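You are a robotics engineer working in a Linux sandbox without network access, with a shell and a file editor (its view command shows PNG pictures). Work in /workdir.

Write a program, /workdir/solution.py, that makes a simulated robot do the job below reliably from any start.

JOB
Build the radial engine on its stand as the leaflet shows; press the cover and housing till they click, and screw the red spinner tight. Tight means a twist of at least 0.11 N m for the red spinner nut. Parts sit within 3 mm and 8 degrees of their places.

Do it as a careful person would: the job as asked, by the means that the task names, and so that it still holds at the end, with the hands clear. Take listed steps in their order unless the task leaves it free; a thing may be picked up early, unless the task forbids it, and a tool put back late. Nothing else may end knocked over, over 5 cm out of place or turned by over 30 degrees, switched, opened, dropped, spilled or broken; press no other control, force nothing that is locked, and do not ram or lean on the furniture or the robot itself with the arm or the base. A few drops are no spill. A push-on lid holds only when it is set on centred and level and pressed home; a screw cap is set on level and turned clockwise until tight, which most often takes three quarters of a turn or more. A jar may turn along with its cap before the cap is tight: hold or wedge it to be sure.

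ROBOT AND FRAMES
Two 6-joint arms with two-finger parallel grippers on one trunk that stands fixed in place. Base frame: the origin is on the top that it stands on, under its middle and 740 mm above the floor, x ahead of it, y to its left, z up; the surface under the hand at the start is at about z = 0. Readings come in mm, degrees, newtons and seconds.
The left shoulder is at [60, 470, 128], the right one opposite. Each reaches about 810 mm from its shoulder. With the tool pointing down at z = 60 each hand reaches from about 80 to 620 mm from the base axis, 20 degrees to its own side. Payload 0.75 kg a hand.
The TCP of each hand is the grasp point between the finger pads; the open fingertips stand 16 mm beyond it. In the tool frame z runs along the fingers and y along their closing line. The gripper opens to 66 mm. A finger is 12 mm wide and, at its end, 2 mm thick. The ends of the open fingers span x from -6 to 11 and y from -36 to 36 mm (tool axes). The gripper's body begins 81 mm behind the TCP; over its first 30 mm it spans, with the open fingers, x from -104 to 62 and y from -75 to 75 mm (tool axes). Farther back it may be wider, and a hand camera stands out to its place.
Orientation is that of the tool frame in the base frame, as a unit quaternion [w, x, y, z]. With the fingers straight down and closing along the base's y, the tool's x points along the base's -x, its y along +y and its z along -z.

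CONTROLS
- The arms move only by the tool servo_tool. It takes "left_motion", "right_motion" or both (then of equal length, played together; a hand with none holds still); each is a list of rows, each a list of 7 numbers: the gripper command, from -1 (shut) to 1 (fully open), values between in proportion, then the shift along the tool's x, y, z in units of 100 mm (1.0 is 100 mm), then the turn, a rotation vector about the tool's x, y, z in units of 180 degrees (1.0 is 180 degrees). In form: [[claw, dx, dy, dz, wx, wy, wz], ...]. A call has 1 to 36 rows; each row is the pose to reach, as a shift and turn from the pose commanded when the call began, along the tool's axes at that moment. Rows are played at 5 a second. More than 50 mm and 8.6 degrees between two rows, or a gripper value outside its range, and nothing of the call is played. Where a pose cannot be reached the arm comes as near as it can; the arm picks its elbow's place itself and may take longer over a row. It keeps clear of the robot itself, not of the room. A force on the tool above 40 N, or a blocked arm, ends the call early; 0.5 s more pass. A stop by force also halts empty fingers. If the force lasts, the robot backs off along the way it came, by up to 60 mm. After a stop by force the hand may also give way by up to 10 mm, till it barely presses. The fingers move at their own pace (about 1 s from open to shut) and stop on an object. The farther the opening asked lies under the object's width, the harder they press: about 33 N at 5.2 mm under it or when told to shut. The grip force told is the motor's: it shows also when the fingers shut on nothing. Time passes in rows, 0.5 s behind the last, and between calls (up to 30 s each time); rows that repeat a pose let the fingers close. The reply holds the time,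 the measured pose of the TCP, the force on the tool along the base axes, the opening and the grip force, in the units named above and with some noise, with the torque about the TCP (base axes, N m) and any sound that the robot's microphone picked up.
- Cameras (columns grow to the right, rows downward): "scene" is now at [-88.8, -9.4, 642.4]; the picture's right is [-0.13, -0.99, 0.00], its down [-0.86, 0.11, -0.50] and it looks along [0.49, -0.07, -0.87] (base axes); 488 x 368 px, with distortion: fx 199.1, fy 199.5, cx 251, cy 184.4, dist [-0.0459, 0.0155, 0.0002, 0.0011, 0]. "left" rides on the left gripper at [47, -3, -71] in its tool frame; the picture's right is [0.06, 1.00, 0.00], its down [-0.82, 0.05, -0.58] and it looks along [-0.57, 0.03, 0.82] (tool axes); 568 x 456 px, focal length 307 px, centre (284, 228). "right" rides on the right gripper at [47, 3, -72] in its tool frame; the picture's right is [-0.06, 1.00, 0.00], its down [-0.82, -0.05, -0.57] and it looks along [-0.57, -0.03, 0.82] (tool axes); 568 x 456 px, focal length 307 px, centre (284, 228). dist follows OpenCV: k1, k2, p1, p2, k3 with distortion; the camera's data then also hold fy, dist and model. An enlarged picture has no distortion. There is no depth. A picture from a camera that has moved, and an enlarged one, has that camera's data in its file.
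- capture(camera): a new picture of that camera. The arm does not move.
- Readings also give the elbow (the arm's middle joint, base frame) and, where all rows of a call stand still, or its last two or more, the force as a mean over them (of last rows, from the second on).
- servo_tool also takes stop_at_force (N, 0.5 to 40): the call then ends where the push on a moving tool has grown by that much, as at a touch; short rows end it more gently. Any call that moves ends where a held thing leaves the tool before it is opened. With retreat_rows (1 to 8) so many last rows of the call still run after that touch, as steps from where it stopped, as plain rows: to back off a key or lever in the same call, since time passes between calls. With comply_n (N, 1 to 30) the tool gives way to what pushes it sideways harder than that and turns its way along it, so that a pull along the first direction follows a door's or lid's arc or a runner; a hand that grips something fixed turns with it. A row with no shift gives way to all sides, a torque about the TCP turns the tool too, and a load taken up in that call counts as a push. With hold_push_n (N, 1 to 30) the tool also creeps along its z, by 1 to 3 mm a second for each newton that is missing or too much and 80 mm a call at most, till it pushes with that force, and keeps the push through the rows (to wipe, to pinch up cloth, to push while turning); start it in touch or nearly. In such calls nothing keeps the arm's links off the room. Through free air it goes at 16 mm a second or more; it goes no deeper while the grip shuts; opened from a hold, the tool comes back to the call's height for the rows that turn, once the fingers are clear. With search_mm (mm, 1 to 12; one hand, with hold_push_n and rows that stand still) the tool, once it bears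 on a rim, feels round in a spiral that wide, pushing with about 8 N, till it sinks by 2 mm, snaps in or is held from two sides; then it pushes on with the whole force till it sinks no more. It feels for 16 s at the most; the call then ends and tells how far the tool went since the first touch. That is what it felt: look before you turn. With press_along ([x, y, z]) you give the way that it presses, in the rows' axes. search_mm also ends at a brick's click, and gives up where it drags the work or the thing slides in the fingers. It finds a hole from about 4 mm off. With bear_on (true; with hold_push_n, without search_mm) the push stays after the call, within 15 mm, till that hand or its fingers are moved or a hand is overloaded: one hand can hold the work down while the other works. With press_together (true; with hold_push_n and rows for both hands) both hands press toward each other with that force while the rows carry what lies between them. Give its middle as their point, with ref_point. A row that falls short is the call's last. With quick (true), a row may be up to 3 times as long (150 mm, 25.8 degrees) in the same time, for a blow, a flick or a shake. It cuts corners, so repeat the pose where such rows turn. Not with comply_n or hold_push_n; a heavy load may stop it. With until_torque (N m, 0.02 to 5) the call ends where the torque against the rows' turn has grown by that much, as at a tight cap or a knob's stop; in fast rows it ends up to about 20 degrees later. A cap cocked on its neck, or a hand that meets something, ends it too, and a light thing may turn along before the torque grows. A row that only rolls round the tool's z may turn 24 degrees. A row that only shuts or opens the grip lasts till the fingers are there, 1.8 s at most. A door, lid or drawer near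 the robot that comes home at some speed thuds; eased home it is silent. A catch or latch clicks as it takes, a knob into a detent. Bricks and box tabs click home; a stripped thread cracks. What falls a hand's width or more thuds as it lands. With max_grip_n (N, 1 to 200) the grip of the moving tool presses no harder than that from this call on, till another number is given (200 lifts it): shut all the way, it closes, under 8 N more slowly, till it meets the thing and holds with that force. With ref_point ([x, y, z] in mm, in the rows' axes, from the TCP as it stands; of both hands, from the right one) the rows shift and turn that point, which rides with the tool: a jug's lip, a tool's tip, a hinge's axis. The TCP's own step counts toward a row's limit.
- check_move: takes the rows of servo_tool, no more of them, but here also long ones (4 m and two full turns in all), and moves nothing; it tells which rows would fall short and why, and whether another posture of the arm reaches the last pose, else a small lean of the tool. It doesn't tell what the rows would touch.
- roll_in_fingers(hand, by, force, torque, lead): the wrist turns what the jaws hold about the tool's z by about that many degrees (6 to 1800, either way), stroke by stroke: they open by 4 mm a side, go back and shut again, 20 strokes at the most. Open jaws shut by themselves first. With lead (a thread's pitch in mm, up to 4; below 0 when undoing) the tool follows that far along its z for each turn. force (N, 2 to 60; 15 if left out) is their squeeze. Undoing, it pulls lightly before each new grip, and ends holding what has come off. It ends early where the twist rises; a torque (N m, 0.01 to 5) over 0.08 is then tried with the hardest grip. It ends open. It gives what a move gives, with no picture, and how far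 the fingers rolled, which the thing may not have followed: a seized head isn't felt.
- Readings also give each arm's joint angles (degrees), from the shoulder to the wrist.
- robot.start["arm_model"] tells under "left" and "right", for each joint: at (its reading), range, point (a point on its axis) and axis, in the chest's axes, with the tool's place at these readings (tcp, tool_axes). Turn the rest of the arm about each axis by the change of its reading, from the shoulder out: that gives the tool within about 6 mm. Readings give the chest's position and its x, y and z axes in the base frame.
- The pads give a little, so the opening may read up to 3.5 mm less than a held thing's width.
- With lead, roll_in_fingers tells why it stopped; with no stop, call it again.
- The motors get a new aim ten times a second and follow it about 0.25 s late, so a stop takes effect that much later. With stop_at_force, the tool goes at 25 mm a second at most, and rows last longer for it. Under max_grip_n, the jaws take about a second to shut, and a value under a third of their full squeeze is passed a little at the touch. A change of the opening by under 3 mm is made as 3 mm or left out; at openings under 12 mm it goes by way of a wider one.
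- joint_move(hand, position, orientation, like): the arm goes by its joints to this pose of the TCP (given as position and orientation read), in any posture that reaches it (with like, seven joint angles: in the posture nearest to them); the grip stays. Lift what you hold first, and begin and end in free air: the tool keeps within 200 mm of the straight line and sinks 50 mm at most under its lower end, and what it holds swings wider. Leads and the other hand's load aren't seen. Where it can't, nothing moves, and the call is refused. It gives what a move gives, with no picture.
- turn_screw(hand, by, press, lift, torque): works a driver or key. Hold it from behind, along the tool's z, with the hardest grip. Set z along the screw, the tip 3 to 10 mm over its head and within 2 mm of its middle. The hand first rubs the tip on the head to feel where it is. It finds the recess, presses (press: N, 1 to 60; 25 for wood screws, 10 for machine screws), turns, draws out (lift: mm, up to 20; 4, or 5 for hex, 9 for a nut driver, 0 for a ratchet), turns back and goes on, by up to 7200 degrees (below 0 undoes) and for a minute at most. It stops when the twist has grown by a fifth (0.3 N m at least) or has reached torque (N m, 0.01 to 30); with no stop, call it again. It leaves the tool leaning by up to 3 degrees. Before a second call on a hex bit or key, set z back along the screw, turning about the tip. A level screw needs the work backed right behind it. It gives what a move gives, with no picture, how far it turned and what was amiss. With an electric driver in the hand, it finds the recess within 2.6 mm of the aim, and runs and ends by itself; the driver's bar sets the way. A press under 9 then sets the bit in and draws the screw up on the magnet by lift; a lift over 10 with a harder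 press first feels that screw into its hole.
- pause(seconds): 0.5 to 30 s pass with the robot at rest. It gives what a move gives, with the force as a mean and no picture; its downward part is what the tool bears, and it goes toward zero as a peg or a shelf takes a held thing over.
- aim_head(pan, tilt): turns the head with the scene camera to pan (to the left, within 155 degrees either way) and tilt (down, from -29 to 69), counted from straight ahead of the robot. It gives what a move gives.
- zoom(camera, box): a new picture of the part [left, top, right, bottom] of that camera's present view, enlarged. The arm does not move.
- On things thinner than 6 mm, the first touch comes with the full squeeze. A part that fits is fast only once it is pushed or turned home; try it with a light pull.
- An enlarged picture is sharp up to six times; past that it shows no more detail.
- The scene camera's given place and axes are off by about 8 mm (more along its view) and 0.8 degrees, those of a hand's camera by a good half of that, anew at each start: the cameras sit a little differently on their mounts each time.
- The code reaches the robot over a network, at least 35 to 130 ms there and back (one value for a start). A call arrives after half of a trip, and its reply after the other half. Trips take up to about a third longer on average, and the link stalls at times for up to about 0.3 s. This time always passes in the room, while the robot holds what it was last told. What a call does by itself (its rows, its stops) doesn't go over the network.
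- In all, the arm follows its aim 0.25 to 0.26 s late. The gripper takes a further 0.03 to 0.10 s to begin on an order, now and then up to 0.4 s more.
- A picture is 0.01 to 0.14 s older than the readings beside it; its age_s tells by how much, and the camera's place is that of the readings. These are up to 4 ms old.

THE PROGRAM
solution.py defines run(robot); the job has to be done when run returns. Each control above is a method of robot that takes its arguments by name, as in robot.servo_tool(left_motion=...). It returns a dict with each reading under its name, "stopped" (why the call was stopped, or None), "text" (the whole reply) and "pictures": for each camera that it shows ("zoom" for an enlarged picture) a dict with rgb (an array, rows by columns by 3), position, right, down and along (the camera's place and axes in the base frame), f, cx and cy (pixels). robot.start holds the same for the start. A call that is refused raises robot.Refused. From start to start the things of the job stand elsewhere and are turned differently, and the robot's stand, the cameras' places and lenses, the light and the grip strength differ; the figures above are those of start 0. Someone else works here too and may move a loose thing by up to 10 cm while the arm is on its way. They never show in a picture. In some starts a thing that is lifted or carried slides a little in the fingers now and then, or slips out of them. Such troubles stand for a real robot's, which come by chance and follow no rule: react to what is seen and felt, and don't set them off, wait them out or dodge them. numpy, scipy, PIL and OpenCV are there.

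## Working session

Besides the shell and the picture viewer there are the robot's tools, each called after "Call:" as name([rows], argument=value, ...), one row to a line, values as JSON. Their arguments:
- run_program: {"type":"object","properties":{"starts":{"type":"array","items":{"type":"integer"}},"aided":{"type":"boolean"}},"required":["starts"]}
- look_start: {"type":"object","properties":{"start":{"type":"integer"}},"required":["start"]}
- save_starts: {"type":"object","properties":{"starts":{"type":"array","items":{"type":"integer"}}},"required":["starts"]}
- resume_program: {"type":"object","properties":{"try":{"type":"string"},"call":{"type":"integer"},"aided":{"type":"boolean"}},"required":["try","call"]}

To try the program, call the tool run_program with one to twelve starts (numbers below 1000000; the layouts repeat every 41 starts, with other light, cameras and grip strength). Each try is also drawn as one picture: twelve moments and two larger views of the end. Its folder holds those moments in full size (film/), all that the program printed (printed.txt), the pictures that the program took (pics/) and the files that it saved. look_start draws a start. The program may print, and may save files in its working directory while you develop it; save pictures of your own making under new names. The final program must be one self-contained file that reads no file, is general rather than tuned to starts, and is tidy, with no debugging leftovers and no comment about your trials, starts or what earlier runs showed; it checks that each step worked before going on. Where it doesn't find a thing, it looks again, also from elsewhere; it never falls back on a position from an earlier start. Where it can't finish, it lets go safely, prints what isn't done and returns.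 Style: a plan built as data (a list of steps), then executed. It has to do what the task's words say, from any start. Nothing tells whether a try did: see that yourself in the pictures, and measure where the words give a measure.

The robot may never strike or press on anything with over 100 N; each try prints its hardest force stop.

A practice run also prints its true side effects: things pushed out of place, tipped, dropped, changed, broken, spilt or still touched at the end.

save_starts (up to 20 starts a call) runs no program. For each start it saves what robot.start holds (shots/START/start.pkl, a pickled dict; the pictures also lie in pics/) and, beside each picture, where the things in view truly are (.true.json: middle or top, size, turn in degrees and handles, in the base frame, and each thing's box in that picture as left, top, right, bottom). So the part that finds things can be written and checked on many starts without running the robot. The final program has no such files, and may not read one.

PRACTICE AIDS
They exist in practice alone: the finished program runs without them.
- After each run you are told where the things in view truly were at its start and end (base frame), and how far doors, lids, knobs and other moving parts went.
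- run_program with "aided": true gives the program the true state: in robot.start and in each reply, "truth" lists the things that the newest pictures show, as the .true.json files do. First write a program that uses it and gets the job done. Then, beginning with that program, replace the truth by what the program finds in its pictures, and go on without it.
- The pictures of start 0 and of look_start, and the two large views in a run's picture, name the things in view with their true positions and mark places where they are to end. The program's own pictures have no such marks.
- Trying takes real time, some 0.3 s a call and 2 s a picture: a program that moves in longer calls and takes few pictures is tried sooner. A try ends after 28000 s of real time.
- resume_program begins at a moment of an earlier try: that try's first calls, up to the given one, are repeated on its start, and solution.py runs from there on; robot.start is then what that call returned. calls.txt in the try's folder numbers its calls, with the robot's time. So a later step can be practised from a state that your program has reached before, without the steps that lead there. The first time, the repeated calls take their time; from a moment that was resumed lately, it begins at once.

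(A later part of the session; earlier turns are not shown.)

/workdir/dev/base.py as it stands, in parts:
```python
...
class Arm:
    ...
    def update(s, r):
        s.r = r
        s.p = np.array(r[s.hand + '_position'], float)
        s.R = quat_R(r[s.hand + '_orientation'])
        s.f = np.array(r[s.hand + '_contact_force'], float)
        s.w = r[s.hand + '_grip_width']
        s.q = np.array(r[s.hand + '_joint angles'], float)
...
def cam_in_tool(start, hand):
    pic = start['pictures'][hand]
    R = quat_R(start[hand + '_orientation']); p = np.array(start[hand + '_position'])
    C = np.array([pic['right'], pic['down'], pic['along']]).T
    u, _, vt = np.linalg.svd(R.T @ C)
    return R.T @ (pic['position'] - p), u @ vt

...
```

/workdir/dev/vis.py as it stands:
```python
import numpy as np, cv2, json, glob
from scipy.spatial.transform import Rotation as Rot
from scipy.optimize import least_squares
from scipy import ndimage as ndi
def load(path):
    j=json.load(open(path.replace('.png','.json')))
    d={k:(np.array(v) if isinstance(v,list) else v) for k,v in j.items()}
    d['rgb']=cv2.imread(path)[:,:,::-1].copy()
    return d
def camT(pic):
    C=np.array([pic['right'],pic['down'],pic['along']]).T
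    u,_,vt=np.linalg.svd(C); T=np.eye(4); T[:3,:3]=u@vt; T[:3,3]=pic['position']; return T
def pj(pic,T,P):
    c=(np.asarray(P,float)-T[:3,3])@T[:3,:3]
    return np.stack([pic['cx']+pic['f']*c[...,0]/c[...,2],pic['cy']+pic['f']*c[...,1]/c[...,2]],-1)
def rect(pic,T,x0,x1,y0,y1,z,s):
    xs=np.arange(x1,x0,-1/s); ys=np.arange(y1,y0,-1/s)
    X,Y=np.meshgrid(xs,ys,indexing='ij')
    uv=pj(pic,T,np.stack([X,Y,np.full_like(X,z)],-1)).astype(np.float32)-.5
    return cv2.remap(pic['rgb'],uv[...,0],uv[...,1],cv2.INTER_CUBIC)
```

View /workdir/m.png

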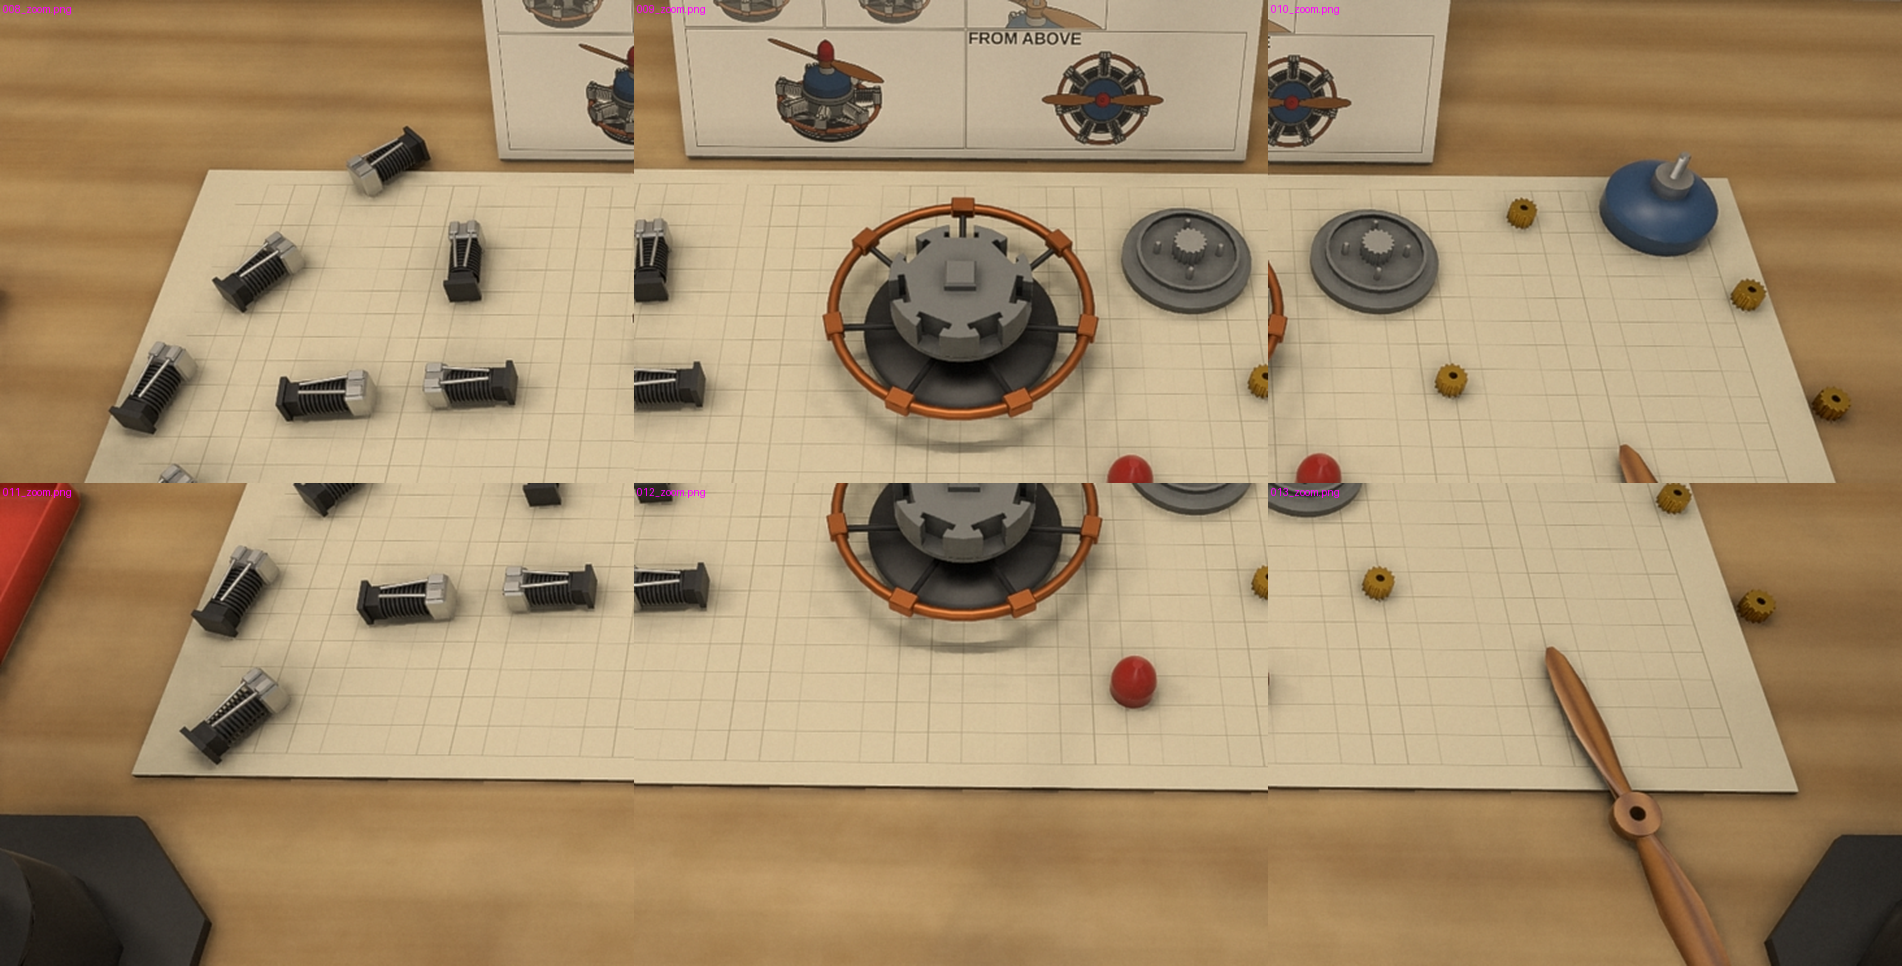

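View /workdir/m2.png

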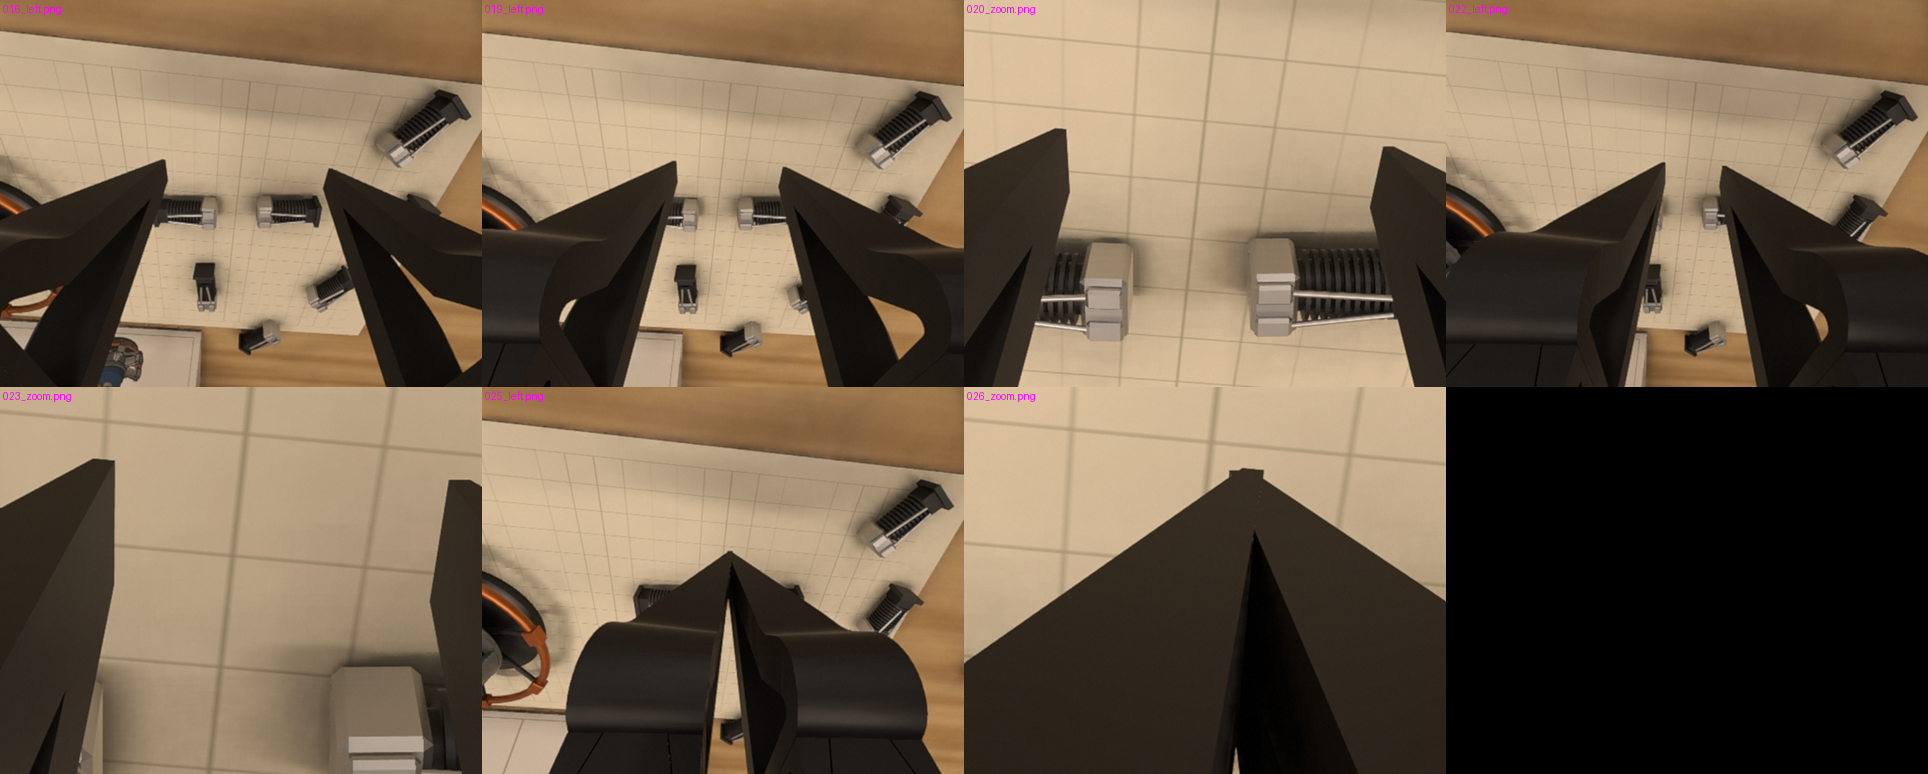

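View /workdir/m3.png

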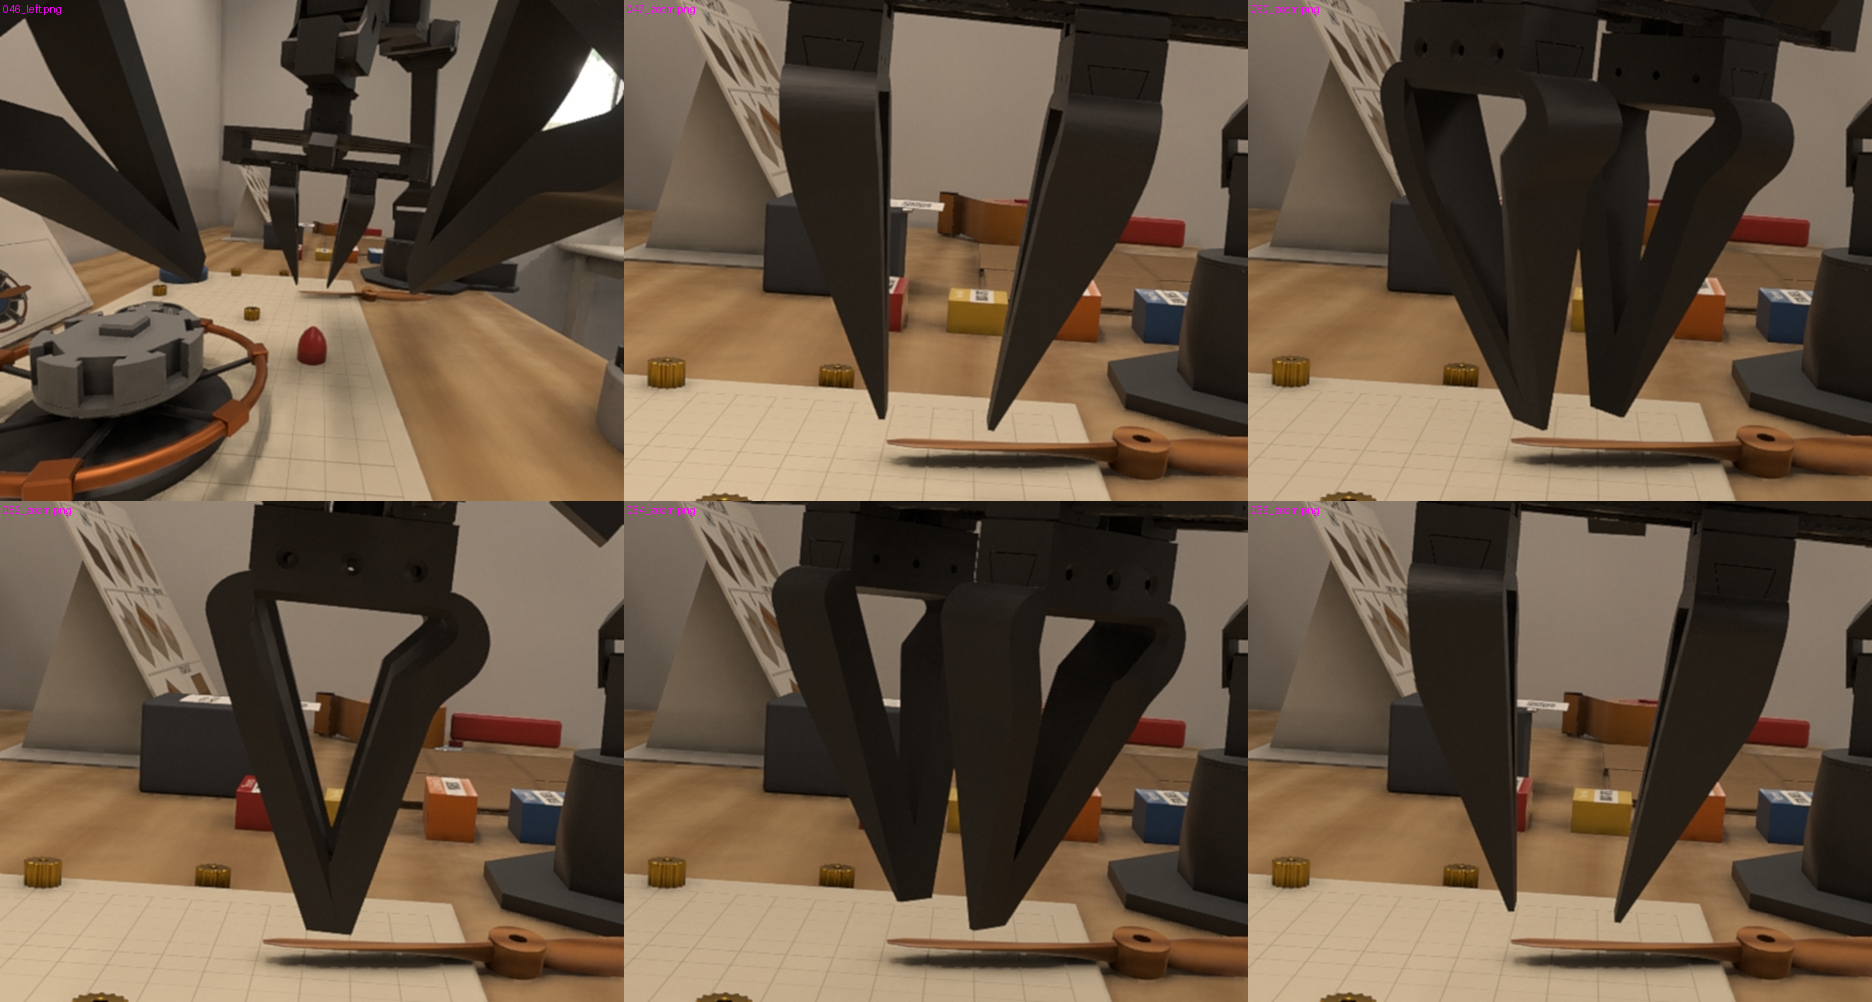

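```bash
cd /workdir; cat > dev/geo.py <<'E'
import numpy as np, cv2
from scipy.spatial.transform import Rotation as Rot

def unit(v):
    return v / np.maximum(np.linalg.norm(v, axis=-1, keepdims=True), 1e-9)

def pose(R=None, p=(0, 0, 0)):
    T = np.eye(4)
    if R is not None: T[:3, :3] = R
    T[:3, 3] = p
    return T

def turn(axis, deg):
    return pose(Rot.from_euler(axis, deg, degrees=True).as_matrix())

def shift(*p):
    return pose(p=p)

def inv(T):
    return pose(T[:3, :3].T, -T[:3, :3].T @ T[:3, 3])

def apply(T, P):
    return np.asarray(P, float) @ T[:3, :3].T + T[:3, 3]

def twist(x):
    return pose(Rot.from_rotvec(x[3:], degrees=True).as_matrix(), x[:3])

def untwist(T):
    return np.r_[T[:3, 3], Rot.from_matrix(T[:3, :3]).as_rotvec(degrees=True)]


class Shape:
    """Triangles that hide things, and edges (two ends and the normals of the two faces that meet there)."""
    def __init__(s, tris, edges):
        s.tris, s.edges = tris, edges
    def __add__(s, o):
        return Shape(np.concatenate([s.tris, o.tris]), np.concatenate([s.edges, o.edges]))
    def __radd__(s, o):
        return s
    def at(s, T):
        e = s.edges @ T[:3, :3].T
        e[:, :2] += T[:3, 3]
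        return Shape(apply(T, s.tris), e)
    def around(s, n):
        return sum(s.at(turn('z', 360 / n * k)) for k in range(n))
    def blind(s):
        return Shape(s.tris, s.edges[:0])

def loft(rings, caps=True):
    A = np.array(rings, float)
    B = np.roll(A, -1, 1)
    N = unit(np.cross(B[1:] - A[:-1], A[1:] - B[:-1]))
    tris = [np.stack([A[:-1], B[:-1], B[1:]], 2), np.stack([A[:-1], B[1:], A[1:]], 2)]
    ends = [N[0], N[-1]]
    if caps:
        for k, sign in ((0, -1), (-1, 1)):
            mid = np.broadcast_to(A[k].mean(0), A[k].shape)
            ends[k] = np.broadcast_to(sign * unit(np.cross(A[k] - mid, B[k] - mid).sum(0)), mid.shape)
            tris.append(np.stack([A[k], B[k], mid][::sign], 1))
    M = np.concatenate([ends[0][None], N, ends[1][None]])
    edges = [np.stack([A, B, M[:-1], M[1:]], 2), np.stack([A[:-1], A[1:], np.roll(N, 1, 1), N], 2)]
    return Shape(np.concatenate([t.reshape(-1, 3, 3) for t in tris]), np.concatenate([e.reshape(-1, 4, 3) for e in edges]))

def prism(outline, z0, z1):
    return loft([[(x, y, z) for x, y in outline] for z in (z0, z1)])

def lathe(profile, n=32, caps=True):
    a = np.arange(n) * 2 * np.pi / n
    return loft([np.c_[r * np.cos(a), r * np.sin(a), np.full(n, z)] for r, z in profile], caps)

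def rectangle(x0, x1, y0, y1, z, c=0):
    x0, x1, y0, y1 = x0 + c, x1 - c, y0 + c, y1 - c
    return [(x0, y0, z), (x1, y0, z), (x1, y1, z), (x0, y1, z)]

def box(x0, x1, y0, y1, z0, z1):
    return loft([rectangle(x0, x1, y0, y1, z) for z in (z0, z1)])

def rod(a, b, r):
    a, b = np.array(a, float), np.array(b, float)
    R = Rot.align_vectors([b - a], [[0, 0, 1]])[0].as_matrix()
    return lathe([(r, 0), (r, np.linalg.norm(b - a))], 14).at(pose(R, a))

def cog(n, root, tip, wide, narrow, z0, z1):
    tooth = [(root, -wide), (tip, -narrow), (tip, narrow), (root, wide)]
    return prism([(r * np.cos(a), r * np.sin(a)) for k in range(n) for r, b in tooth for a in [(k + b) * 2 * np.pi / n]], z0, z1)

def hidden(P, tris, slack=.25):
    """Which points (camera frame) lie behind one of the triangles."""
    a, b, c = tris.transpose(1, 0, 2)
    n = np.cross(b - a, c - a)
    d = (n * a).sum(1)
    k = d < -1e-6
    a, b, c, n, d = (x[k].astype(np.float32) for x in (a, b, c, n, d))
    r = np.linalg.norm(P, axis=1, keepdims=True)
    Q = (P * (1 - slack / r)).astype(np.float32)
    m = Q @ n.T < d
    for u, v in ((a, b), (b, c), (c, a)):
        m &= Q @ np.cross(u, v).T <= 0
    return m.any(1)

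def outline(shape, T, pic, cover=None, gap=5., ids=False):
    """Points on the edges that a camera sees of a shape at T, and the edges' directions (shape frame)."""
    a, b, n1, n2 = shape.edges.transpose(1, 0, 2)
    eye = inv(T)[:3, 3]
    v = eye - (a + b) / 2
    s1, s2 = (n1 * v).sum(1), (n2 * v).sum(1)
    keep = (s1 * s2 < 0) | ((s1 > 0) & ((n1 * n2).sum(1) < .8))
    keep &= (apply(T, a)[:, 2] > 15) & (apply(T, b)[:, 2] > 15)
    idx = np.flatnonzero(keep)
    length = np.linalg.norm(project(pic, apply(T, a[idx])) - project(pic, apply(T, b[idx])), axis=1)
    ends = np.r_[0, np.cumsum(length)]
    at = np.arange(gap / 2, ends[-1], gap)
    k = np.searchsorted(ends, at) - 1
    t = (at - ends[k]) / length[k]
    m = np.clip(2 / length[k], 0, .5)
    t, k = np.clip(t, m, 1 - m), idx[k]
    P = a[k] + (b[k] - a[k]) * t[:, None]
    C = apply(T, P)
    uv = project(pic, C)
    h, w = pic['rgb'].shape[:2]
    ok = (uv > 3).all(1) & (uv < [w - 3, h - 3]).all(1)
    tris = apply(T, shape.tris)
    if cover is not None: tris = np.concatenate([tris, cover])
    ok[ok] = ~hidden(C[ok], tris)
    if ids: return k[ok], t[ok]
    return P[ok], unit(b[k] - a[k])[ok]

def project(pic, C):
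    return C[..., :2] / C[..., 2:] * pic['f'] + [pic['cx'], pic['cy']]

def gradients(pic):
    if 'grad' not in pic:
        im = cv2.GaussianBlur(pic['rgb'].astype(np.float32), (0, 0), .8)
        pic['grad'] = [cv2.Sobel(im, -1, *d, ksize=3) / 8 for d in ((1, 0), (0, 1))] + [im]
    return pic['grad']

def sample(im, uv):
    uv = (uv - .5).astype(np.float32)
    return cv2.remap(im, uv[..., 0], uv[..., 1], cv2.INTER_LINEAR, borderMode=cv2.BORDER_REPLICATE)

def normals(pic, C, D):
    uv = project(pic, C)
    t = unit(project(pic, C + .1 * D) - uv)
    return uv, np.c_[-t[:, 1], t[:, 0]], t

def edge_peaks(pic, uv, n, t, reach):
    """Along each normal: where the picture has edges that run the same way, and how clear they are (0 to 1)."""
    s = np.arange(-reach - 1, reach + 1.1)
    at = uv[:, None] + n[:, None] * s[:, None]
    gx, gy, im = (sum(sample(g, at + t[:, None] * k) for k in (-1.5, 0, 1.5)) / 3 for g in gradients(pic))
    across = np.linalg.norm(gx * n[:, None, :1] + gy * n[:, None, 1:], axis=2)
    along = np.linalg.norm(gx * t[:, None, :1] + gy * t[:, None, 1:], axis=2)
    l, m, r = across[:, :-2], across[:, 1:-1], across[:, 2:]
    peak = (m > l) & (m >= r) & (along[:, 1:-1] < .6 * m)
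    where = s[1:-1] + np.where(peak, .5 * (l - r) / np.minimum(l - 2 * m + r, -1e-6), 0)
    floor = 1.2 + .02 * im[:, 1:-1].mean(2)
    return where, peak * m ** 2 / (m ** 2 + floor ** 2)
E
cat > dev/gridcal.py <<'E'
import sys; sys.path.insert(0,'/workdir/dev')
from vis import *
from geo import *
def ridge_fit(pic,T,lines,reach,dof6=True,z=5.):
    """T camera->world. lines: P,D world"""
    g=pic['rgb'].astype(np.float32).mean(2)
    sg=max(.9,pic['f']/800)
    r=(cv2.GaussianBlur(g,(0,0),sg*2.5)-cv2.GaussianBlur(g,(0,0),sg))/cv2.GaussianBlur(g,(0,0),3)
    rgb=pic['rgb'].astype(np.float32); 
    ref=np.percentile(g,70)
    mask=(g>.6*ref)&(rgb[...,2]>.55*rgb[...,0])&(rgb[...,2]<.82*rgb[...,0])
    mask=cv2.erode(mask.astype(np.uint8),np.ones((9,9)))
    r*=mask
    P,D=lines
    for R in reach:
        W=inv(T); C=apply(W,P); ok=C[:,2]>20
        uv,n,t=normals(pic,C[ok],D[ok]@W[:3,:3].T)
        h,w=g.shape; k=(uv>4).all(1)&(uv<[w-4,h-4]).all(1)
        uv,n,t,Pk=uv[k],n[k],t[k],P[ok][k]
        s=np.arange(-R,R+.1,.25)
        pr=sum(sample(r,uv[:,None]+n[:,None]*s[:,None]+t[:,None]*j) for j in (-3,-1.5,0,1.5,3))/5
        j=pr.argmax(1); v=pr.max(1); k=(v>.006)&(v<.12)&(j>0)&(j<len(s)-1)
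        tgt=uv[k]+n[k]*s[j[k],None]; nn=n[k]; Pk=Pk[k]
        f=lambda x:((project(pic,apply(inv(T@twist(x)),Pk))-tgt)*nn).sum(1)
        o=least_squares(f,np.zeros(6),loss='cauchy',f_scale=max(.3,R/6)); T=T@twist(o.x)
    return T,np.median(np.abs(o.fun)),len(Pk)
def gridlines(x0,y0,px=20,py=20):
    P=[];D=[]
    for x in x0+px*np.arange(-10,11):
        if 200<x<512:
            for y in np.arange(-395,425,4.): P.append((x,y,5));D.append((0,1,0))
    for y in y0+py*np.arange(-25,25):
        if -400<y<430:
            for x in np.arange(210,500,4.): P.append((x,y,5));D.append((1,0,0))
    return np.array(P,float),np.array(D,float)
E
python3 - <<'E'
import sys; sys.path.insert(0,'dev')
from gridcal import *
import pickle
for run in ('runs/004_start0','runs/004_start1'):
    st,log=pickle.load(open(run+'/log.pkl','rb'))
    tiles=[r['pictures']['zoom'] for t,r in log if t=='tile']
    T=camT(tiles[0])
    board=box(190,520,-415,445,0,5)
    # find board edges
    for R in (25,12,5,3):
        obs=[]
        for p in tiles:
            P,D=outline(board,inv(T),p,gap=4); k=P[:,2]>4.9; P,D=P[k],D[k]
            uv,n,t=normals(p,apply(inv(T),P),D@T[:3,:3])
            wh,sc=edge_peaks(p,uv,n,t,R); j=sc.argmax(1); k=sc.max(1)>.7
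            obs.append((p,P[k],(uv+n*wh[np.arange(len(j)),j][:,None])[k],n[k]))
        f=lambda x:np.concatenate([((project(p,apply(inv(T@twist(x)),P))-tg)*n).sum(1) for p,P,tg,n in obs])
        o=least_squares(f,np.zeros(6),loss='cauchy',f_scale=R/6); T=T@twist(o.x)
    print(untwist(inv(camT(tiles[0]))@T).round(2),np.median(abs(o.fun)))
    ims=[rect(p,T,190,520,-415,445,5,4).astype(float).mean(2) for p in tiles]
    ims=np.array(ims); ims[ims<100]=np.nan
    im=np.nanmedian(ims,0)
    from scipy.signal import find_peaks
    for ax,o0 in ((1,520),(0,445)):
        d=ndi.gaussian_filter1d(np.nan_to_num(im,nan=180),6,axis=1-ax)-np.nan_to_num(im,nan=180)
        pr=np.nanmean(np.clip(d,-8,8),ax); pk,_=find_peaks(ndi.gaussian_filter1d(pr,1.5),height=.5,distance=50)
        print((o0-pk/4).round(1))
E
```

```text
[ 57.66 -20.87   8.01  -1.71  -3.76   0.15] 0.11635896808962999
[505.8 285.2 265.  244.5 224.2 204.8]
[ 413.5  392.   370.5  349.2  328.   306.8  286.5  265.5  244.5  223.
  208.5  162.8  142.5  122.    59.    38.5   18.2   -2.   -41.5 -413.8]
[-2.71 -8.22 -7.38  0.18 -0.37 -0.33] 0.06296385550138793
[505.5 485.2 465.2 445.2 425.  405.  385.  365.  345.  325.  305.  285.
 265.  244.8 224.8 204.8 192.2]
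[ 415.5  395.5  375.2  355.   335.   295.2  275.2  255.   234.8  214.5
  195.2  175.   155.   134.8  114.5   75.    55.    34.8   14.5   -5.5
  -25.   -45.2  -65.2  -85.5 -105.8 -125.  -145.2 -165.2 -185.5 -205.8
 -245.  -265.2 -285.5 -305.8 -325.8 -345.2 -365.2 -385.5]<stdin>:22: RuntimeWarning: All-NaN slice encountered
```

```bash
cd /workdir; cat >> dev/gridcal.py <<'E'
GL=gridlines(205,15)
def ridge_map(pic):
    g=pic['rgb'].astype(np.float32).mean(2); rgb=pic['rgb'].astype(np.float32)
    r=(cv2.GaussianBlur(g,(0,0),4)-cv2.GaussianBlur(g,(0,0),1.5))/cv2.GaussianBlur(g,(0,0),3)
    mask=(g>.6*np.percentile(g,70))&(rgb[...,2]>.55*rgb[...,0])&(rgb[...,2]<.82*rgb[...,0])
    return np.clip(r,-.02,.02)*cv2.erode(mask.astype(np.uint8),np.ones((11,11)))
def grid_pose(pic,T,anchor,uv):
    """anchor: world point that appears at uv"""
    r=ridge_map(pic); P,D=GL
    best=[]
    rng=np.random.default_rng(0)
    ray=np.array([(uv[0]-pic['cx'])/pic['f'],(uv[1]-pic['cy'])/pic['f'],1])
    C=apply(inv(T),P); u=project(pic,C); P=P[(C[:,2]>20)&(u>-60).all(1)&(u<[630,520]).all(1)][::2]
    def mk(x):
        R=T[:3,:3]@Rot.from_rotvec(x[:3],degrees=True).as_matrix()
        d=apply(inv(T),anchor)[2]+x[3]
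        return pose(R,np.array(anchor)-R@(ray*d+[x[4],x[5],0]))
    def sc(x):
        u=project(pic,apply(inv(mk(x)),P)); k=(u>0).all(1)&(u<[568,456]).all(1)
        return -sample(r,u[k][None]).sum()
    from scipy.optimize import differential_evolution
    o=differential_evolution(sc,[(-7,7),(-5,5),(-5,5),(-12,12),(-5,5),(-5,5)],popsize=25,maxiter=120,seed=0,polish=False,tol=1e-3)
    return ridge_fit(pic,mk(o.x),GL,[3,2,1.5])
E
python3 - <<'E'
import sys; sys.path.insert(0,'dev')
from gridcal import *
import pickle
D='runs/003_start0/pics/'
# (full frame, zoom, anchor world, anchor px in the upside-down 1.1x montage tile)
S=[('016_left','017_zoom',(370,15,74),(327,163)),('019_left','020_zoom',(370,15,74),(945-624,146)),('023_left','024_zoom',(370,15,74),(1605-1248,143)),('026_left','027_zoom',(370,15,74),(362,625-501)),('029_left','030_zoom',(370,15,74),(934-624,684-501)),
('033_left','034_zoom',(320,209,26),(278,200)),('036_left','037_zoom',(320,209,26),(955-624,150)),('039_left','040_zoom',(320,209,26),(1542-1248,170)),('043_left','044_zoom',(320,209,26),(325,670-501)),('046_left','047_zoom',(320,209,26),(955-624,665-501)),
('051_right','052_zoom',(434,-141,30),(368,232)),('054_right','055_zoom',(482,-351,68),(938-624,262)),('057_right','058_zoom',(482,-351,68),(1584-1248,118)),('061_right','062_zoom',(331,-182,18),(320,793-501)),('064_right','065_zoom',(331,-182,18),(1051-624,769-501)),('067_right','068_zoom',(256,-90,36),(1608-1248,790-501)),('071_right','072_zoom',(256,-90,36),(458,1184-1002)),('074_right','075_zoom',(170,-311,16),(900-624,1294-1002))]
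out={}
for a,b,anc,px in S:
    A,B=load(D+a+'.png'),load(D+b+'.png')
    u=np.array([568-px[0]/1.1,456-px[1]/1.1]); u=(u-[B['cx'],B['cy']])/B['f']*A['f']+[A['cx'],A['cy']]
    T,res,n=grid_pose(A,camT(A),anc,u)
    T2,res2,n2=ridge_fit(B,T,GL,[5,3,2])
    print(a,untwist(inv(camT(A))@T).round(1),round(res,2),n,(pj(A,T,anc)-u).round(1),untwist(inv(T)@T2).round(2),round(res2,2),n2)
    out[a]=T; out[b]=T
pickle.dump(out,open('dev/cams003.pkl','wb'))
E
```

```text
016_left [  2.1   2.4 -12.9   3.2   0.3  -0.7] 0.25 1387 [-0.5 -1.7] [-0.94 -1.01 -0.03 -0.04  0.11  0.06] 0.17 52
019_left [  0.9  -4.1 -13.8   1.3  -0.7  -3.5] 0.01 896 [-1.2  0.3] [-0.52  1.29 -2.07  0.26  0.18  0.19] 0.13 30
023_left [  0.2  -4.1 -12.4   1.3   1.3  -3.8] 0.01 850 [-1.1  0.9] [ 0.25 -0.91  1.56 -0.2  -0.08 -0.07] 0.22 55
026_left [ 0.6 -0.3 -9.2  3.2  2.2 -1.1] 0.25 937 [-0.3 -0.2] [-5.45  4.83 -3.74  1.02  0.89  0.49] 0.1 26
029_left [ 0.5 13.2 -5.3  4.9 -0.8 -3.8] 0.3 377 [-2.3  5.4] [-1.01  1.85 -4.71  0.56  0.25  0.4 ] 0.15 43
033_left [ -0.9   1.  -17.    2.7  -1.3  -1.9] 0.25 1093 [-0.3 -0.2] [-2.26 -1.39 -0.88 -0.44  0.72  0.05] 0.28 92
036_left [ -2.1  -0.6 -11.7   2.8   1.6  -2.6] 0.25 937 [-0. -0.] [ 0.4   0.8  -0.69  0.27 -0.1   0.03] 0.24 123
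039_left [ -3.3  -7.3 -12.4  -1.5  -0.1  -3.7] 0.01 1144 [-0.6 -3.5] [-0.03 -0.66 -0.15 -0.17  0.    0.01] 0.16 143
043_left [ -2.1  -4.1 -12.6   1.2   0.7  -3.9] 0.01 964 [0.9 2.4] [ 0.49 -0.43  0.14 -0.08 -0.12  0.02] 0.07 221
046_left [-8.8 -0.8 -9.2  0.8  4.2  0. ] 0.01 949 [ 0.9 -4.8] [-0.09  1.06  0.14  0.29  0.03 -0.  ] 0.24 119
051_right [ 8.8 -1.8 -8.7 -2.3  0.1 -1.8] 0.03 541 [-0.5  0.1] [ 2.37 -0.04 -0.44 -0.13 -0.59 -0.39] 0.02 79Traceback (most recent call last):
  File "<stdin>", line 14, in <module>
  File "/workdir/dev/gridcal.py", line 21, in ridge_fit
    pr=sum(sample(r,uv[:,None]+n[:,None]*s[:,None]+t[:,None]*j) for j in (-3,-1.5,0,1.5,3))/5
       ~~~^^^^^^^^^^^^^^^^^^^^^^^^^^^^^^^^^^^^^^^^^^^^^^^^^^^^^^^^^^^^^^^^^^^^^^^^^^^^^^^^^
  File "/workdir/dev/gridcal.py", line 21, in <genexpr>
    pr=sum(sample(r,uv[:,None]+n[:,None]*s[:,None]+t[:,None]*j) for j in (-3,-1.5,0,1.5,3))/5
           ~~~~~~^^^^^^^^^^^^^^^^^^^^^^^^^^^^^^^^^^^^^^^^^^^^^^
  File "/workdir/dev/geo.py", line 139, in sample
    return cv2.remap(im, uv[..., 0], uv[..., 1], cv2.INTER_LINEAR, borderMode=cv2.BORDER_REPLICATE)
           ~~~~~~~~~^^^^^^^^^^^^^^^^^^^^^^^^^^^^^^^^^^^^^^^^^^^^^^^^^^^^^^^^^^^^^^^^^^^^^^^^^^^^^^^
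cv2.error: OpenCV(4.12.0) /io/opencv/modules/imgproc/src/imgwarp.cpp:1703: error: (-215:Assertion failed) !_map1.empty() in function 'remap'
```

```bash
cd /workdir; python3 - <<'E'
import re
s=open('dev/gridcal.py').read()
s=s.replace("tgt=uv[k]+n[k]*s[j[k],None]","w=np.clip(pr-.6*v[:,None],0,None)*(abs(s-s[j,None])<2.5*sg); sj=(w*s).sum(1)/(w.sum(1)+1e-9); tgt=uv[k]+n[k]*sj[k,None]")
open('dev/gridcal.py','w').write(s)
E
cat > dev/cal003.py <<'E'
import sys; sys.path.insert(0,'dev')
from gridcal import *
import pickle
D='runs/003_start0/pics/'
S=[('016_left','017_zoom',(370,15,74),(327,163)),('019_left','020_zoom',(370,15,74),(945-624,146)),('023_left','024_zoom',(370,15,74),(1605-1248,143)),('026_left','027_zoom',(370,15,74),(362,625-501)),('029_left','030_zoom',(370,15,74),(934-624,684-501)),
('033_left','034_zoom',(320,209,26),(278,200)),('036_left','037_zoom',(320,209,26),(955-624,150)),('039_left','040_zoom',(320,209,26),(1542-1248,170)),('043_left','044_zoom',(320,209,26),(325,670-501)),('046_left','047_zoom',(320,209,26),(955-624,665-501)),
('051_right','052_zoom',(434,-141,30),(368,232)),('054_right','055_zoom',(482,-351,68),(938-624,262)),('057_right','058_zoom',(482,-351,68),(1584-1248,118)),('061_right','062_zoom',(331,-182,18),(320,793-501)),('064_right','065_zoom',(331,-182,18),(1051-624,769-501)),('067_right','068_zoom',(256,-90,36),(1608-1248,790-501)),('071_right','072_zoom',(256,-90,36),(458,1184-1002)),('074_right','075_zoom',(170,-311,16),(900-624,1294-1002))]
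out={}
for a,b,anc,px in S:
    A,B=load(D+a+'.png'),load(D+b+'.png')
    u=np.array([568-px[0]/1.1,456-px[1]/1.1]); u=(u-[B['cx'],B['cy']])/B['f']*A['f']+[A['cx'],A['cy']]
    T,res,n=grid_pose(A,camT(A),anc,u)
    T,res,n=ridge_fit(A,T,GL,[3,2,2,2])
    print(a,untwist(inv(camT(A))@T).round(1),round(res,2),n,(pj(A,T,anc)-u).round(1),untwist(inv(camT(A))@camT(B)).round(2))
    out[a]=T; out[b]=T@inv(camT(A))@camT(B)
pickle.dump(out,open('dev/cams003.pkl','wb'))
E
python3 dev/cal003.py; python3 - <<'E'
import sys; sys.path.insert(0,'/workdir/dev')
from gridcal import *
import pickle
C=pickle.load(open('dev/cams003.pkl','rb')); D='runs/003_start0/pics/'
def show(n,cx,cy,half,z,s):
    p=load(D+n+'.png'); im=rect(p,C[n],cx-half,cx+half,cy-half,cy+half,z,s)
    im=(255*(im/255.)**.6).astype(np.uint8)
    for k in range(-half,half+1,10):
        a=int((half-k)*s); cv2.line(im,(0,a),(im.shape[1],a),(0,160,255)); cv2.line(im,(a,0),(a,im.shape[0]),(0,160,255))
        cv2.putText(im,str(k),(0,a),0,.35,(255,255,0)); cv2.putText(im,str(k),(a,10),0,.35,(255,255,0))
    return im
cv2.imwrite('m.png',np.hstack([show('017_zoom',370,15,50,69,9),show('027_zoom',370,15,50,69,9)])[:,:,::-1])
E
```

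```text
016_left [  2.1   2.3 -12.9   3.1   0.3  -0.7] 0.16 1390 [-0.5 -1.7] [-0.1  -0.12 -0.19  0.07 -0.02  0.01]
019_left [  0.9  -4.1 -13.9   1.3  -0.7  -3.5] 0.09 897 [-1.2  0.3] [ 0.    0.    0.   -0.   -0.    0.01]
023_left [  0.2  -4.1 -12.5   1.3   1.3  -3.7] 0.08 852 [-1.1  0.9] [-0.11 -0.27 -0.08 -0.12  0.    0.08]
026_left [ 0.6 -0.2 -9.2  3.2  2.2 -1.1] 0.18 939 [-0.3 -0.2] [ 0.    0.06  0.08 -0.01  0.02 -0.  ]
029_left [-0.  12.1 -6.7  4.4 -0.7 -3.7] 0.25 424 [-2.1  4.4] [ 0.   -0.07  0.07 -0.   -0.    0.  ]
033_left [ -0.8   1.  -17.    2.7  -1.3  -1.9] 0.14 1093 [-0.3 -0.2] [ 0.    0.    0.    0.02  0.01 -0.01]
036_left [ -2.2  -0.5 -11.7   2.8   1.6  -2.6] 0.15 940 [ 0. -0.] [ 0.1  -0.06  0.08 -0.02  0.    0.01]
039_left [ -3.3  -7.3 -12.5  -1.5  -0.1  -3.7] 0.1 1150 [-0.6 -3.5] [ 0.    0.    0.   -0.   -0.01 -0.  ]
043_left [ -2.   -4.1 -12.5   1.2   0.7  -3.9] 0.09 967 [0.9 2.5] [ 0.07 -0.12  0.01 -0.    0.   -0.  ]
046_left [-8.8 -0.8 -9.2  0.8  4.3  0. ] 0.07 951 [ 1.  -4.8] [ 0.    0.    0.   -0.01  0.   -0.  ]
051_right [ 8.8 -1.8 -8.7 -2.2  0.1 -1.8] 0.11 543 [-0.5  0.1] [-0.03 -0.01  0.14 -0.01  0.01 -0.  ]
054_right [10.4 -1.4 -5.6 -1.4 -3.7 -0.5] 0.07 547 [-0.6 -0.8] [ 0.03 -0.09 -0.    0.    0.01 -0.01]
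057_right [ 5.8 -1.  -8.6 -1.3 -1.1 -2.7] 0.08 332 [-0.7 -0.4] [ 0.03 -0.06 -0.07 -0.02 -0.    0.  ]
061_right [ 9.7 -3.2 -3.1 -2.3 -2.8 -0.6] 0.09 1172 [-0.3 -0.6] [ 0.06  0.13 -0.    0.03 -0.01 -0.  ]
064_right [ 8.4 -1.7 -8.6 -2.3  0.8 -1.5] 0.11 871 [-0.6 -0.2] [-0.09 -0.1   0.04 -0.02  0.   -0.02]
067_right [10.9 -4.  -2.1 -2.7 -2.3 -0.1] 0.08 784 [-0.2 -0.6] [-0.    0.   -0.1   0.02  0.01 -0.  ]
071_right [10.  -2.8 -9.3 -2.4  1.  -1. ] 0.12 630 [-0.9 -0.2] [-0.13  0.04  0.05 -0.02  0.   -0.01]
074_right [ 5.4 -2.6 -3.6 -2.3 -2.4 -1.3] 0.06 487 [-1.  -3.3] [-0.05 -0.44 -0.11  0.04  0.03  0.02]
```

View /workdir/m.png

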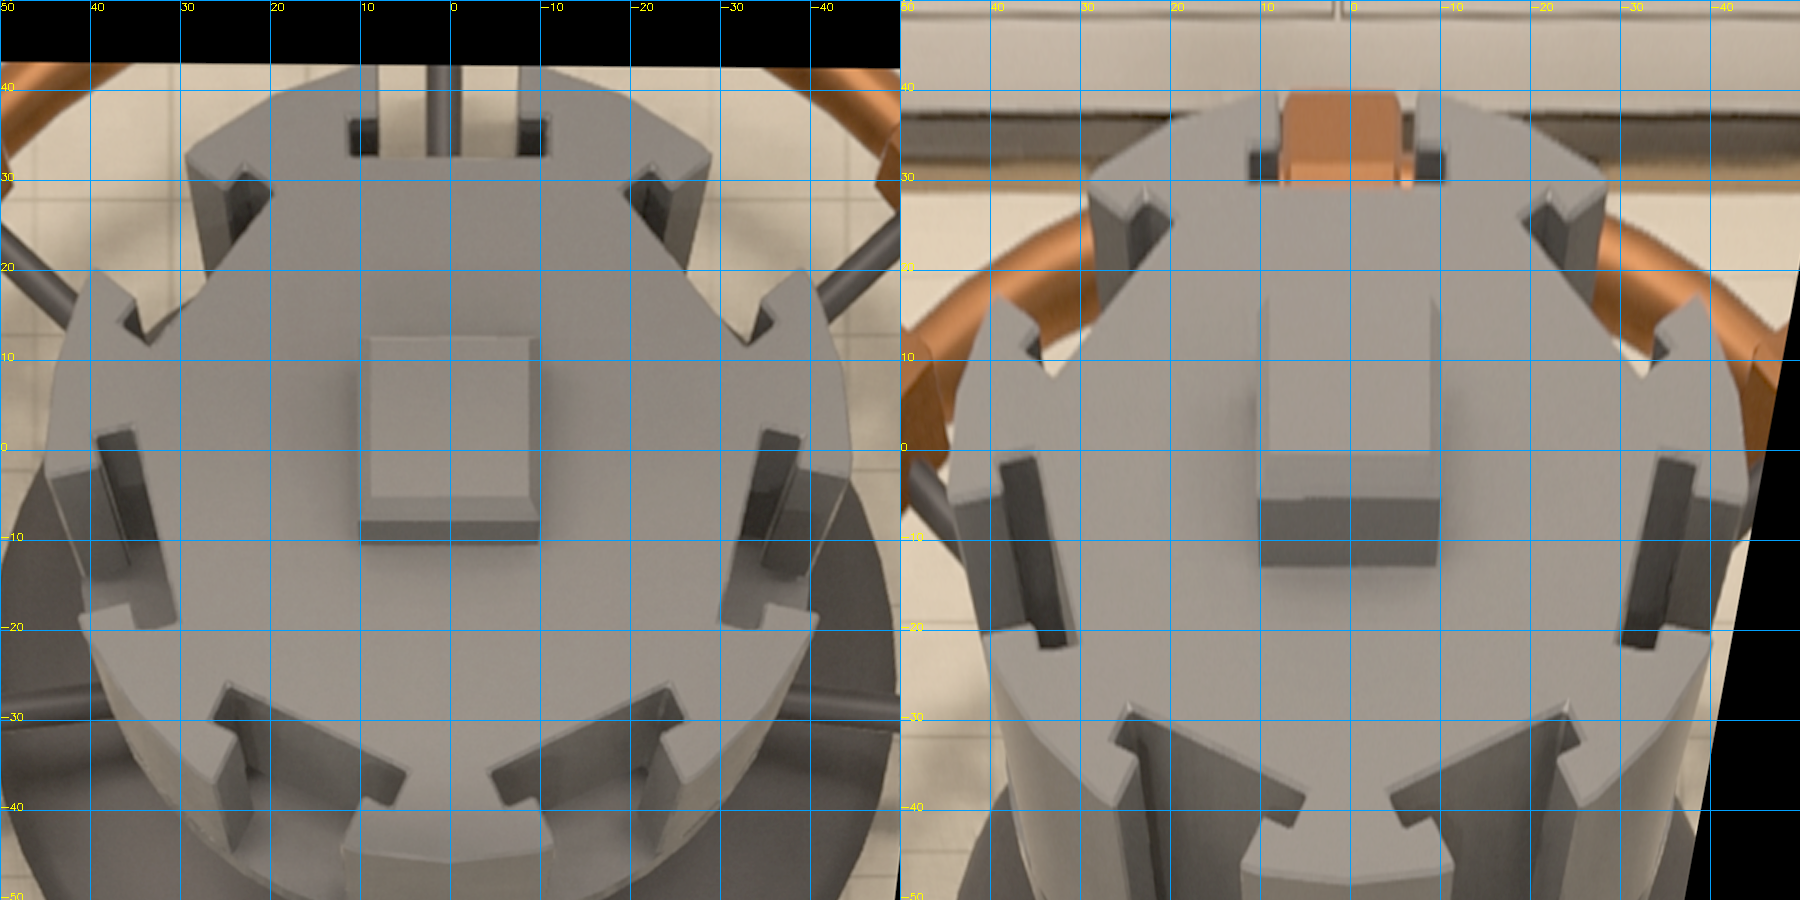

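```bash
cd /workdir; cat > dev/bundle.py <<'E'
import sys; sys.path.insert(0,'/workdir/dev')
from gridcal import *
import pickle
def draw(pic,shape,T,cover=None,scale=2,col=(0,255,0),im=None,gamma=.7):
    if im is None:
        im=cv2.resize(pic['rgb'],None,fx=scale,fy=scale,interpolation=cv2.INTER_CUBIC); im=(255*(im/255.)**gamma).astype(np.uint8)
    P,D=outline(shape,T,pic,cover,gap=3)
    for u in project(pic,apply(T,P))*scale: cv2.circle(im,(int(u[0]*8-4),int(u[1]*8-4)),6,col,-1,cv2.LINE_AA,3)
    return im
def tile(ims,cols,out='m.png'):
    h=max(i.shape[0] for i in ims); w=max(i.shape[1] for i in ims)
    W=np.zeros((h*((len(ims)+cols-1)//cols),w*cols,3),np.uint8)
    for k,i in enumerate(ims): W[k//cols*h:k//cols*h+i.shape[0],k%cols*w:k%cols*w+i.shape[1]]=i
    cv2.imwrite(out,W[:,:,::-1])
def bundle(fn,par,free,views,O,odof,reaches,camw=(3,30),covers=None):
    """views: list of (pic, Tcam, group). O: object pose in world. camw: prior weight px per mm / per deg"""
    par=dict(par); G=sorted({v[2] for v in views}); X={g:np.zeros(6) for g in G}; xo=np.zeros(6)
    piv={v[2]:apply(inv(v[1]),O[:3,3]) for v in views}
    def Tof(v,xc,xo): return shift(*piv[v[2]])@twist(xc)@shift(*-piv[v[2]])@inv(v[1])@O@twist(xo)
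    for R in reaches:
        sh=fn(**par); obs=[]
        for i,v in enumerate(views):
            pic=v[0]; T=Tof(v,X[v[2]],xo); r=max(1.5,R*(pic['f']/1000)**.7)
            k,t=outline(sh,T,pic,None if covers is None else covers[i],gap=3,ids=True)
            a,b=sh.edges[k,0],sh.edges[k,1]; P=a+(b-a)*t[:,None]
            uv,n,tt=normals(pic,apply(T,P),unit(b-a)@T[:3,:3].T)
            wh,sc=edge_peaks(pic,uv,n,tt,int(r+.99)); s2=sc*np.exp(-.5*(wh/r*1.3)**2); j=s2.argmax(1); ar=np.arange(len(j)); ok=sc[ar,j]>.3
            obs.append((v,k[ok],t[ok],(uv+n*wh[ar,j][:,None])[ok],n[ok],np.sqrt(sc[ar,j][ok])))
        def f(x):
            p=dict(par); p.update(zip(free,x)); key=tuple(x[:len(free)])
            if key not in cache: cache[key]=fn(**p).edges
            e=cache[key]; xo_=np.zeros(6); xo_[odof]=x[len(free):len(free)+len(odof)]; xc=x[len(free)+len(odof):].reshape(-1,6)
            res=[]
            for v,k,t,tg,n,w in obs:
                P=e[k,0]+(e[k,1]-e[k,0])*t[:,None]
                res.append(((project(v[0],apply(Tof(v,xc[G.index(v[2])],xo_),P))-tg)*n).sum(1)*w)
            r=np.concatenate(res); c=max(.4,R/4); r=np.sign(r)*c*np.sqrt(np.log1p((r/c)**2))
            return np.r_[r,(xc*np.repeat(camw,3)).ravel(),.3*(x[:len(free)]-x0[:len(free)])]
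        cache={}
        x0=np.r_[[par[k] for k in free],xo[odof],np.concatenate([X[g] for g in G])]
        o=least_squares(f,x0,diff_step=None,max_nfev=8,x_scale='jac')
        par.update(zip(free,o.x)); xo[odof]=o.x[len(free):len(free)+len(odof)]
        for g,x in zip(G,o.x[len(free)+len(odof):].reshape(-1,6)): X[g]=x
    sd=np.sqrt(np.diag(np.linalg.pinv(o.jac.T@o.jac)))
    print('rms',np.sqrt((o.fun**2).mean()).round(3),len(o.fun))
    print(', '.join(f'{k}={par[k]:.2f}({s:.2f})' for k,s in zip(free,sd))); print('obj',untwist(O@twist(xo)).round(2))
    for g in G: print(g,X[g].round(2))
    return par,[Tof(v,X[v[2]],xo) for v in views]
def views003(pairs):
    C=pickle.load(open('/workdir/dev/cams003.pkl','rb')); D='/workdir/runs/003_start0/pics/'
    return [(load(D+n+'.png'),C[n],pr[0]) for pr in pairs for n in pr]
def ring(R,r,z,n=56,m=12):
    a=np.arange(m+1)*2*np.pi/m
    return lathe([(R+r*np.cos(b),z+r*np.sin(b)) for b in a],n,False)
E
cat > dev/fit_stand.py <<'E'
from bundle import *
def stand(R,Rl,zt,zf,zb,Rb,rb,rf,hw,hn,bh,bz,bt,bh2,RR,rr,rz,k0,k1,kw,kz0,kz1,BR,Bz,sz0,sz1,sr):
    half=[(rb,hw),(rf,hw),(rf,hn),(Rl,hn)]
    one=[(x,-y) for x,y in half[::-1]]+half+[(R*np.cos(np.pi/7),R*np.sin(np.pi/7))]
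    ol=np.concatenate([apply(turn('z',360/7*k),np.c_[one,np.zeros(len(one))])[:,:2] for k in range(7)])
    s=prism(ol,zf,zt)+lathe([(Rb,zb),(Rb,zf)],48)
    s+=loft([rectangle(-h,h,-h,h,z) for h,z in ((bh,zt),(bh,bz),(bh2,bt))])
    s+=ring(RR,rr,rz)+(box(k0,k1,-kw,kw,kz0,kz1)+rod((20,0,sz0),(k0,0,sz1),sr)).around(7)+lathe([(BR,5),(BR,Bz)],48)
    return s
par=dict(R=45.5,Rl=44.5,zt=66,zf=44,zb=40,Rb=45.5,rb=34.3,rf=38.9,hw=11.3,hn=8,bh=10,bz=71.5,bt=74,bh2=8.7,RR=83,rr=3.5,rz=38,k0=77,k1=89,kw=7,kz0=34,kz1=44,BR=62,Bz=12,sz0=33,sz1=37,sr=1.7)
if __name__=='__main__':
    V=views003([('016_left','017_zoom'),('019_left','020_zoom'),('023_left','024_zoom'),('026_left','027_zoom')])
    O=shift(370.3,15,0)
    if len(sys.argv)>1:
        par,Ts=bundle(stand,par,list(par),V,O,[0,1,5],[12,8,6,4,3,2,2],camw=(10,100))
        pickle.dump((par,Ts),open('dev/stand.pkl','wb'))
    else: Ts=[inv(v[1])@O for v in V]
    ims=[draw(v[0],stand(**par),T) for v,T in zip(V,Ts)]
    tile([ims[2][200:700,200:950],ims[4][200:700,200:950],ims[3],ims[5]],2)
E
python3 dev/fit_stand.py
```

```text
(no output)
```

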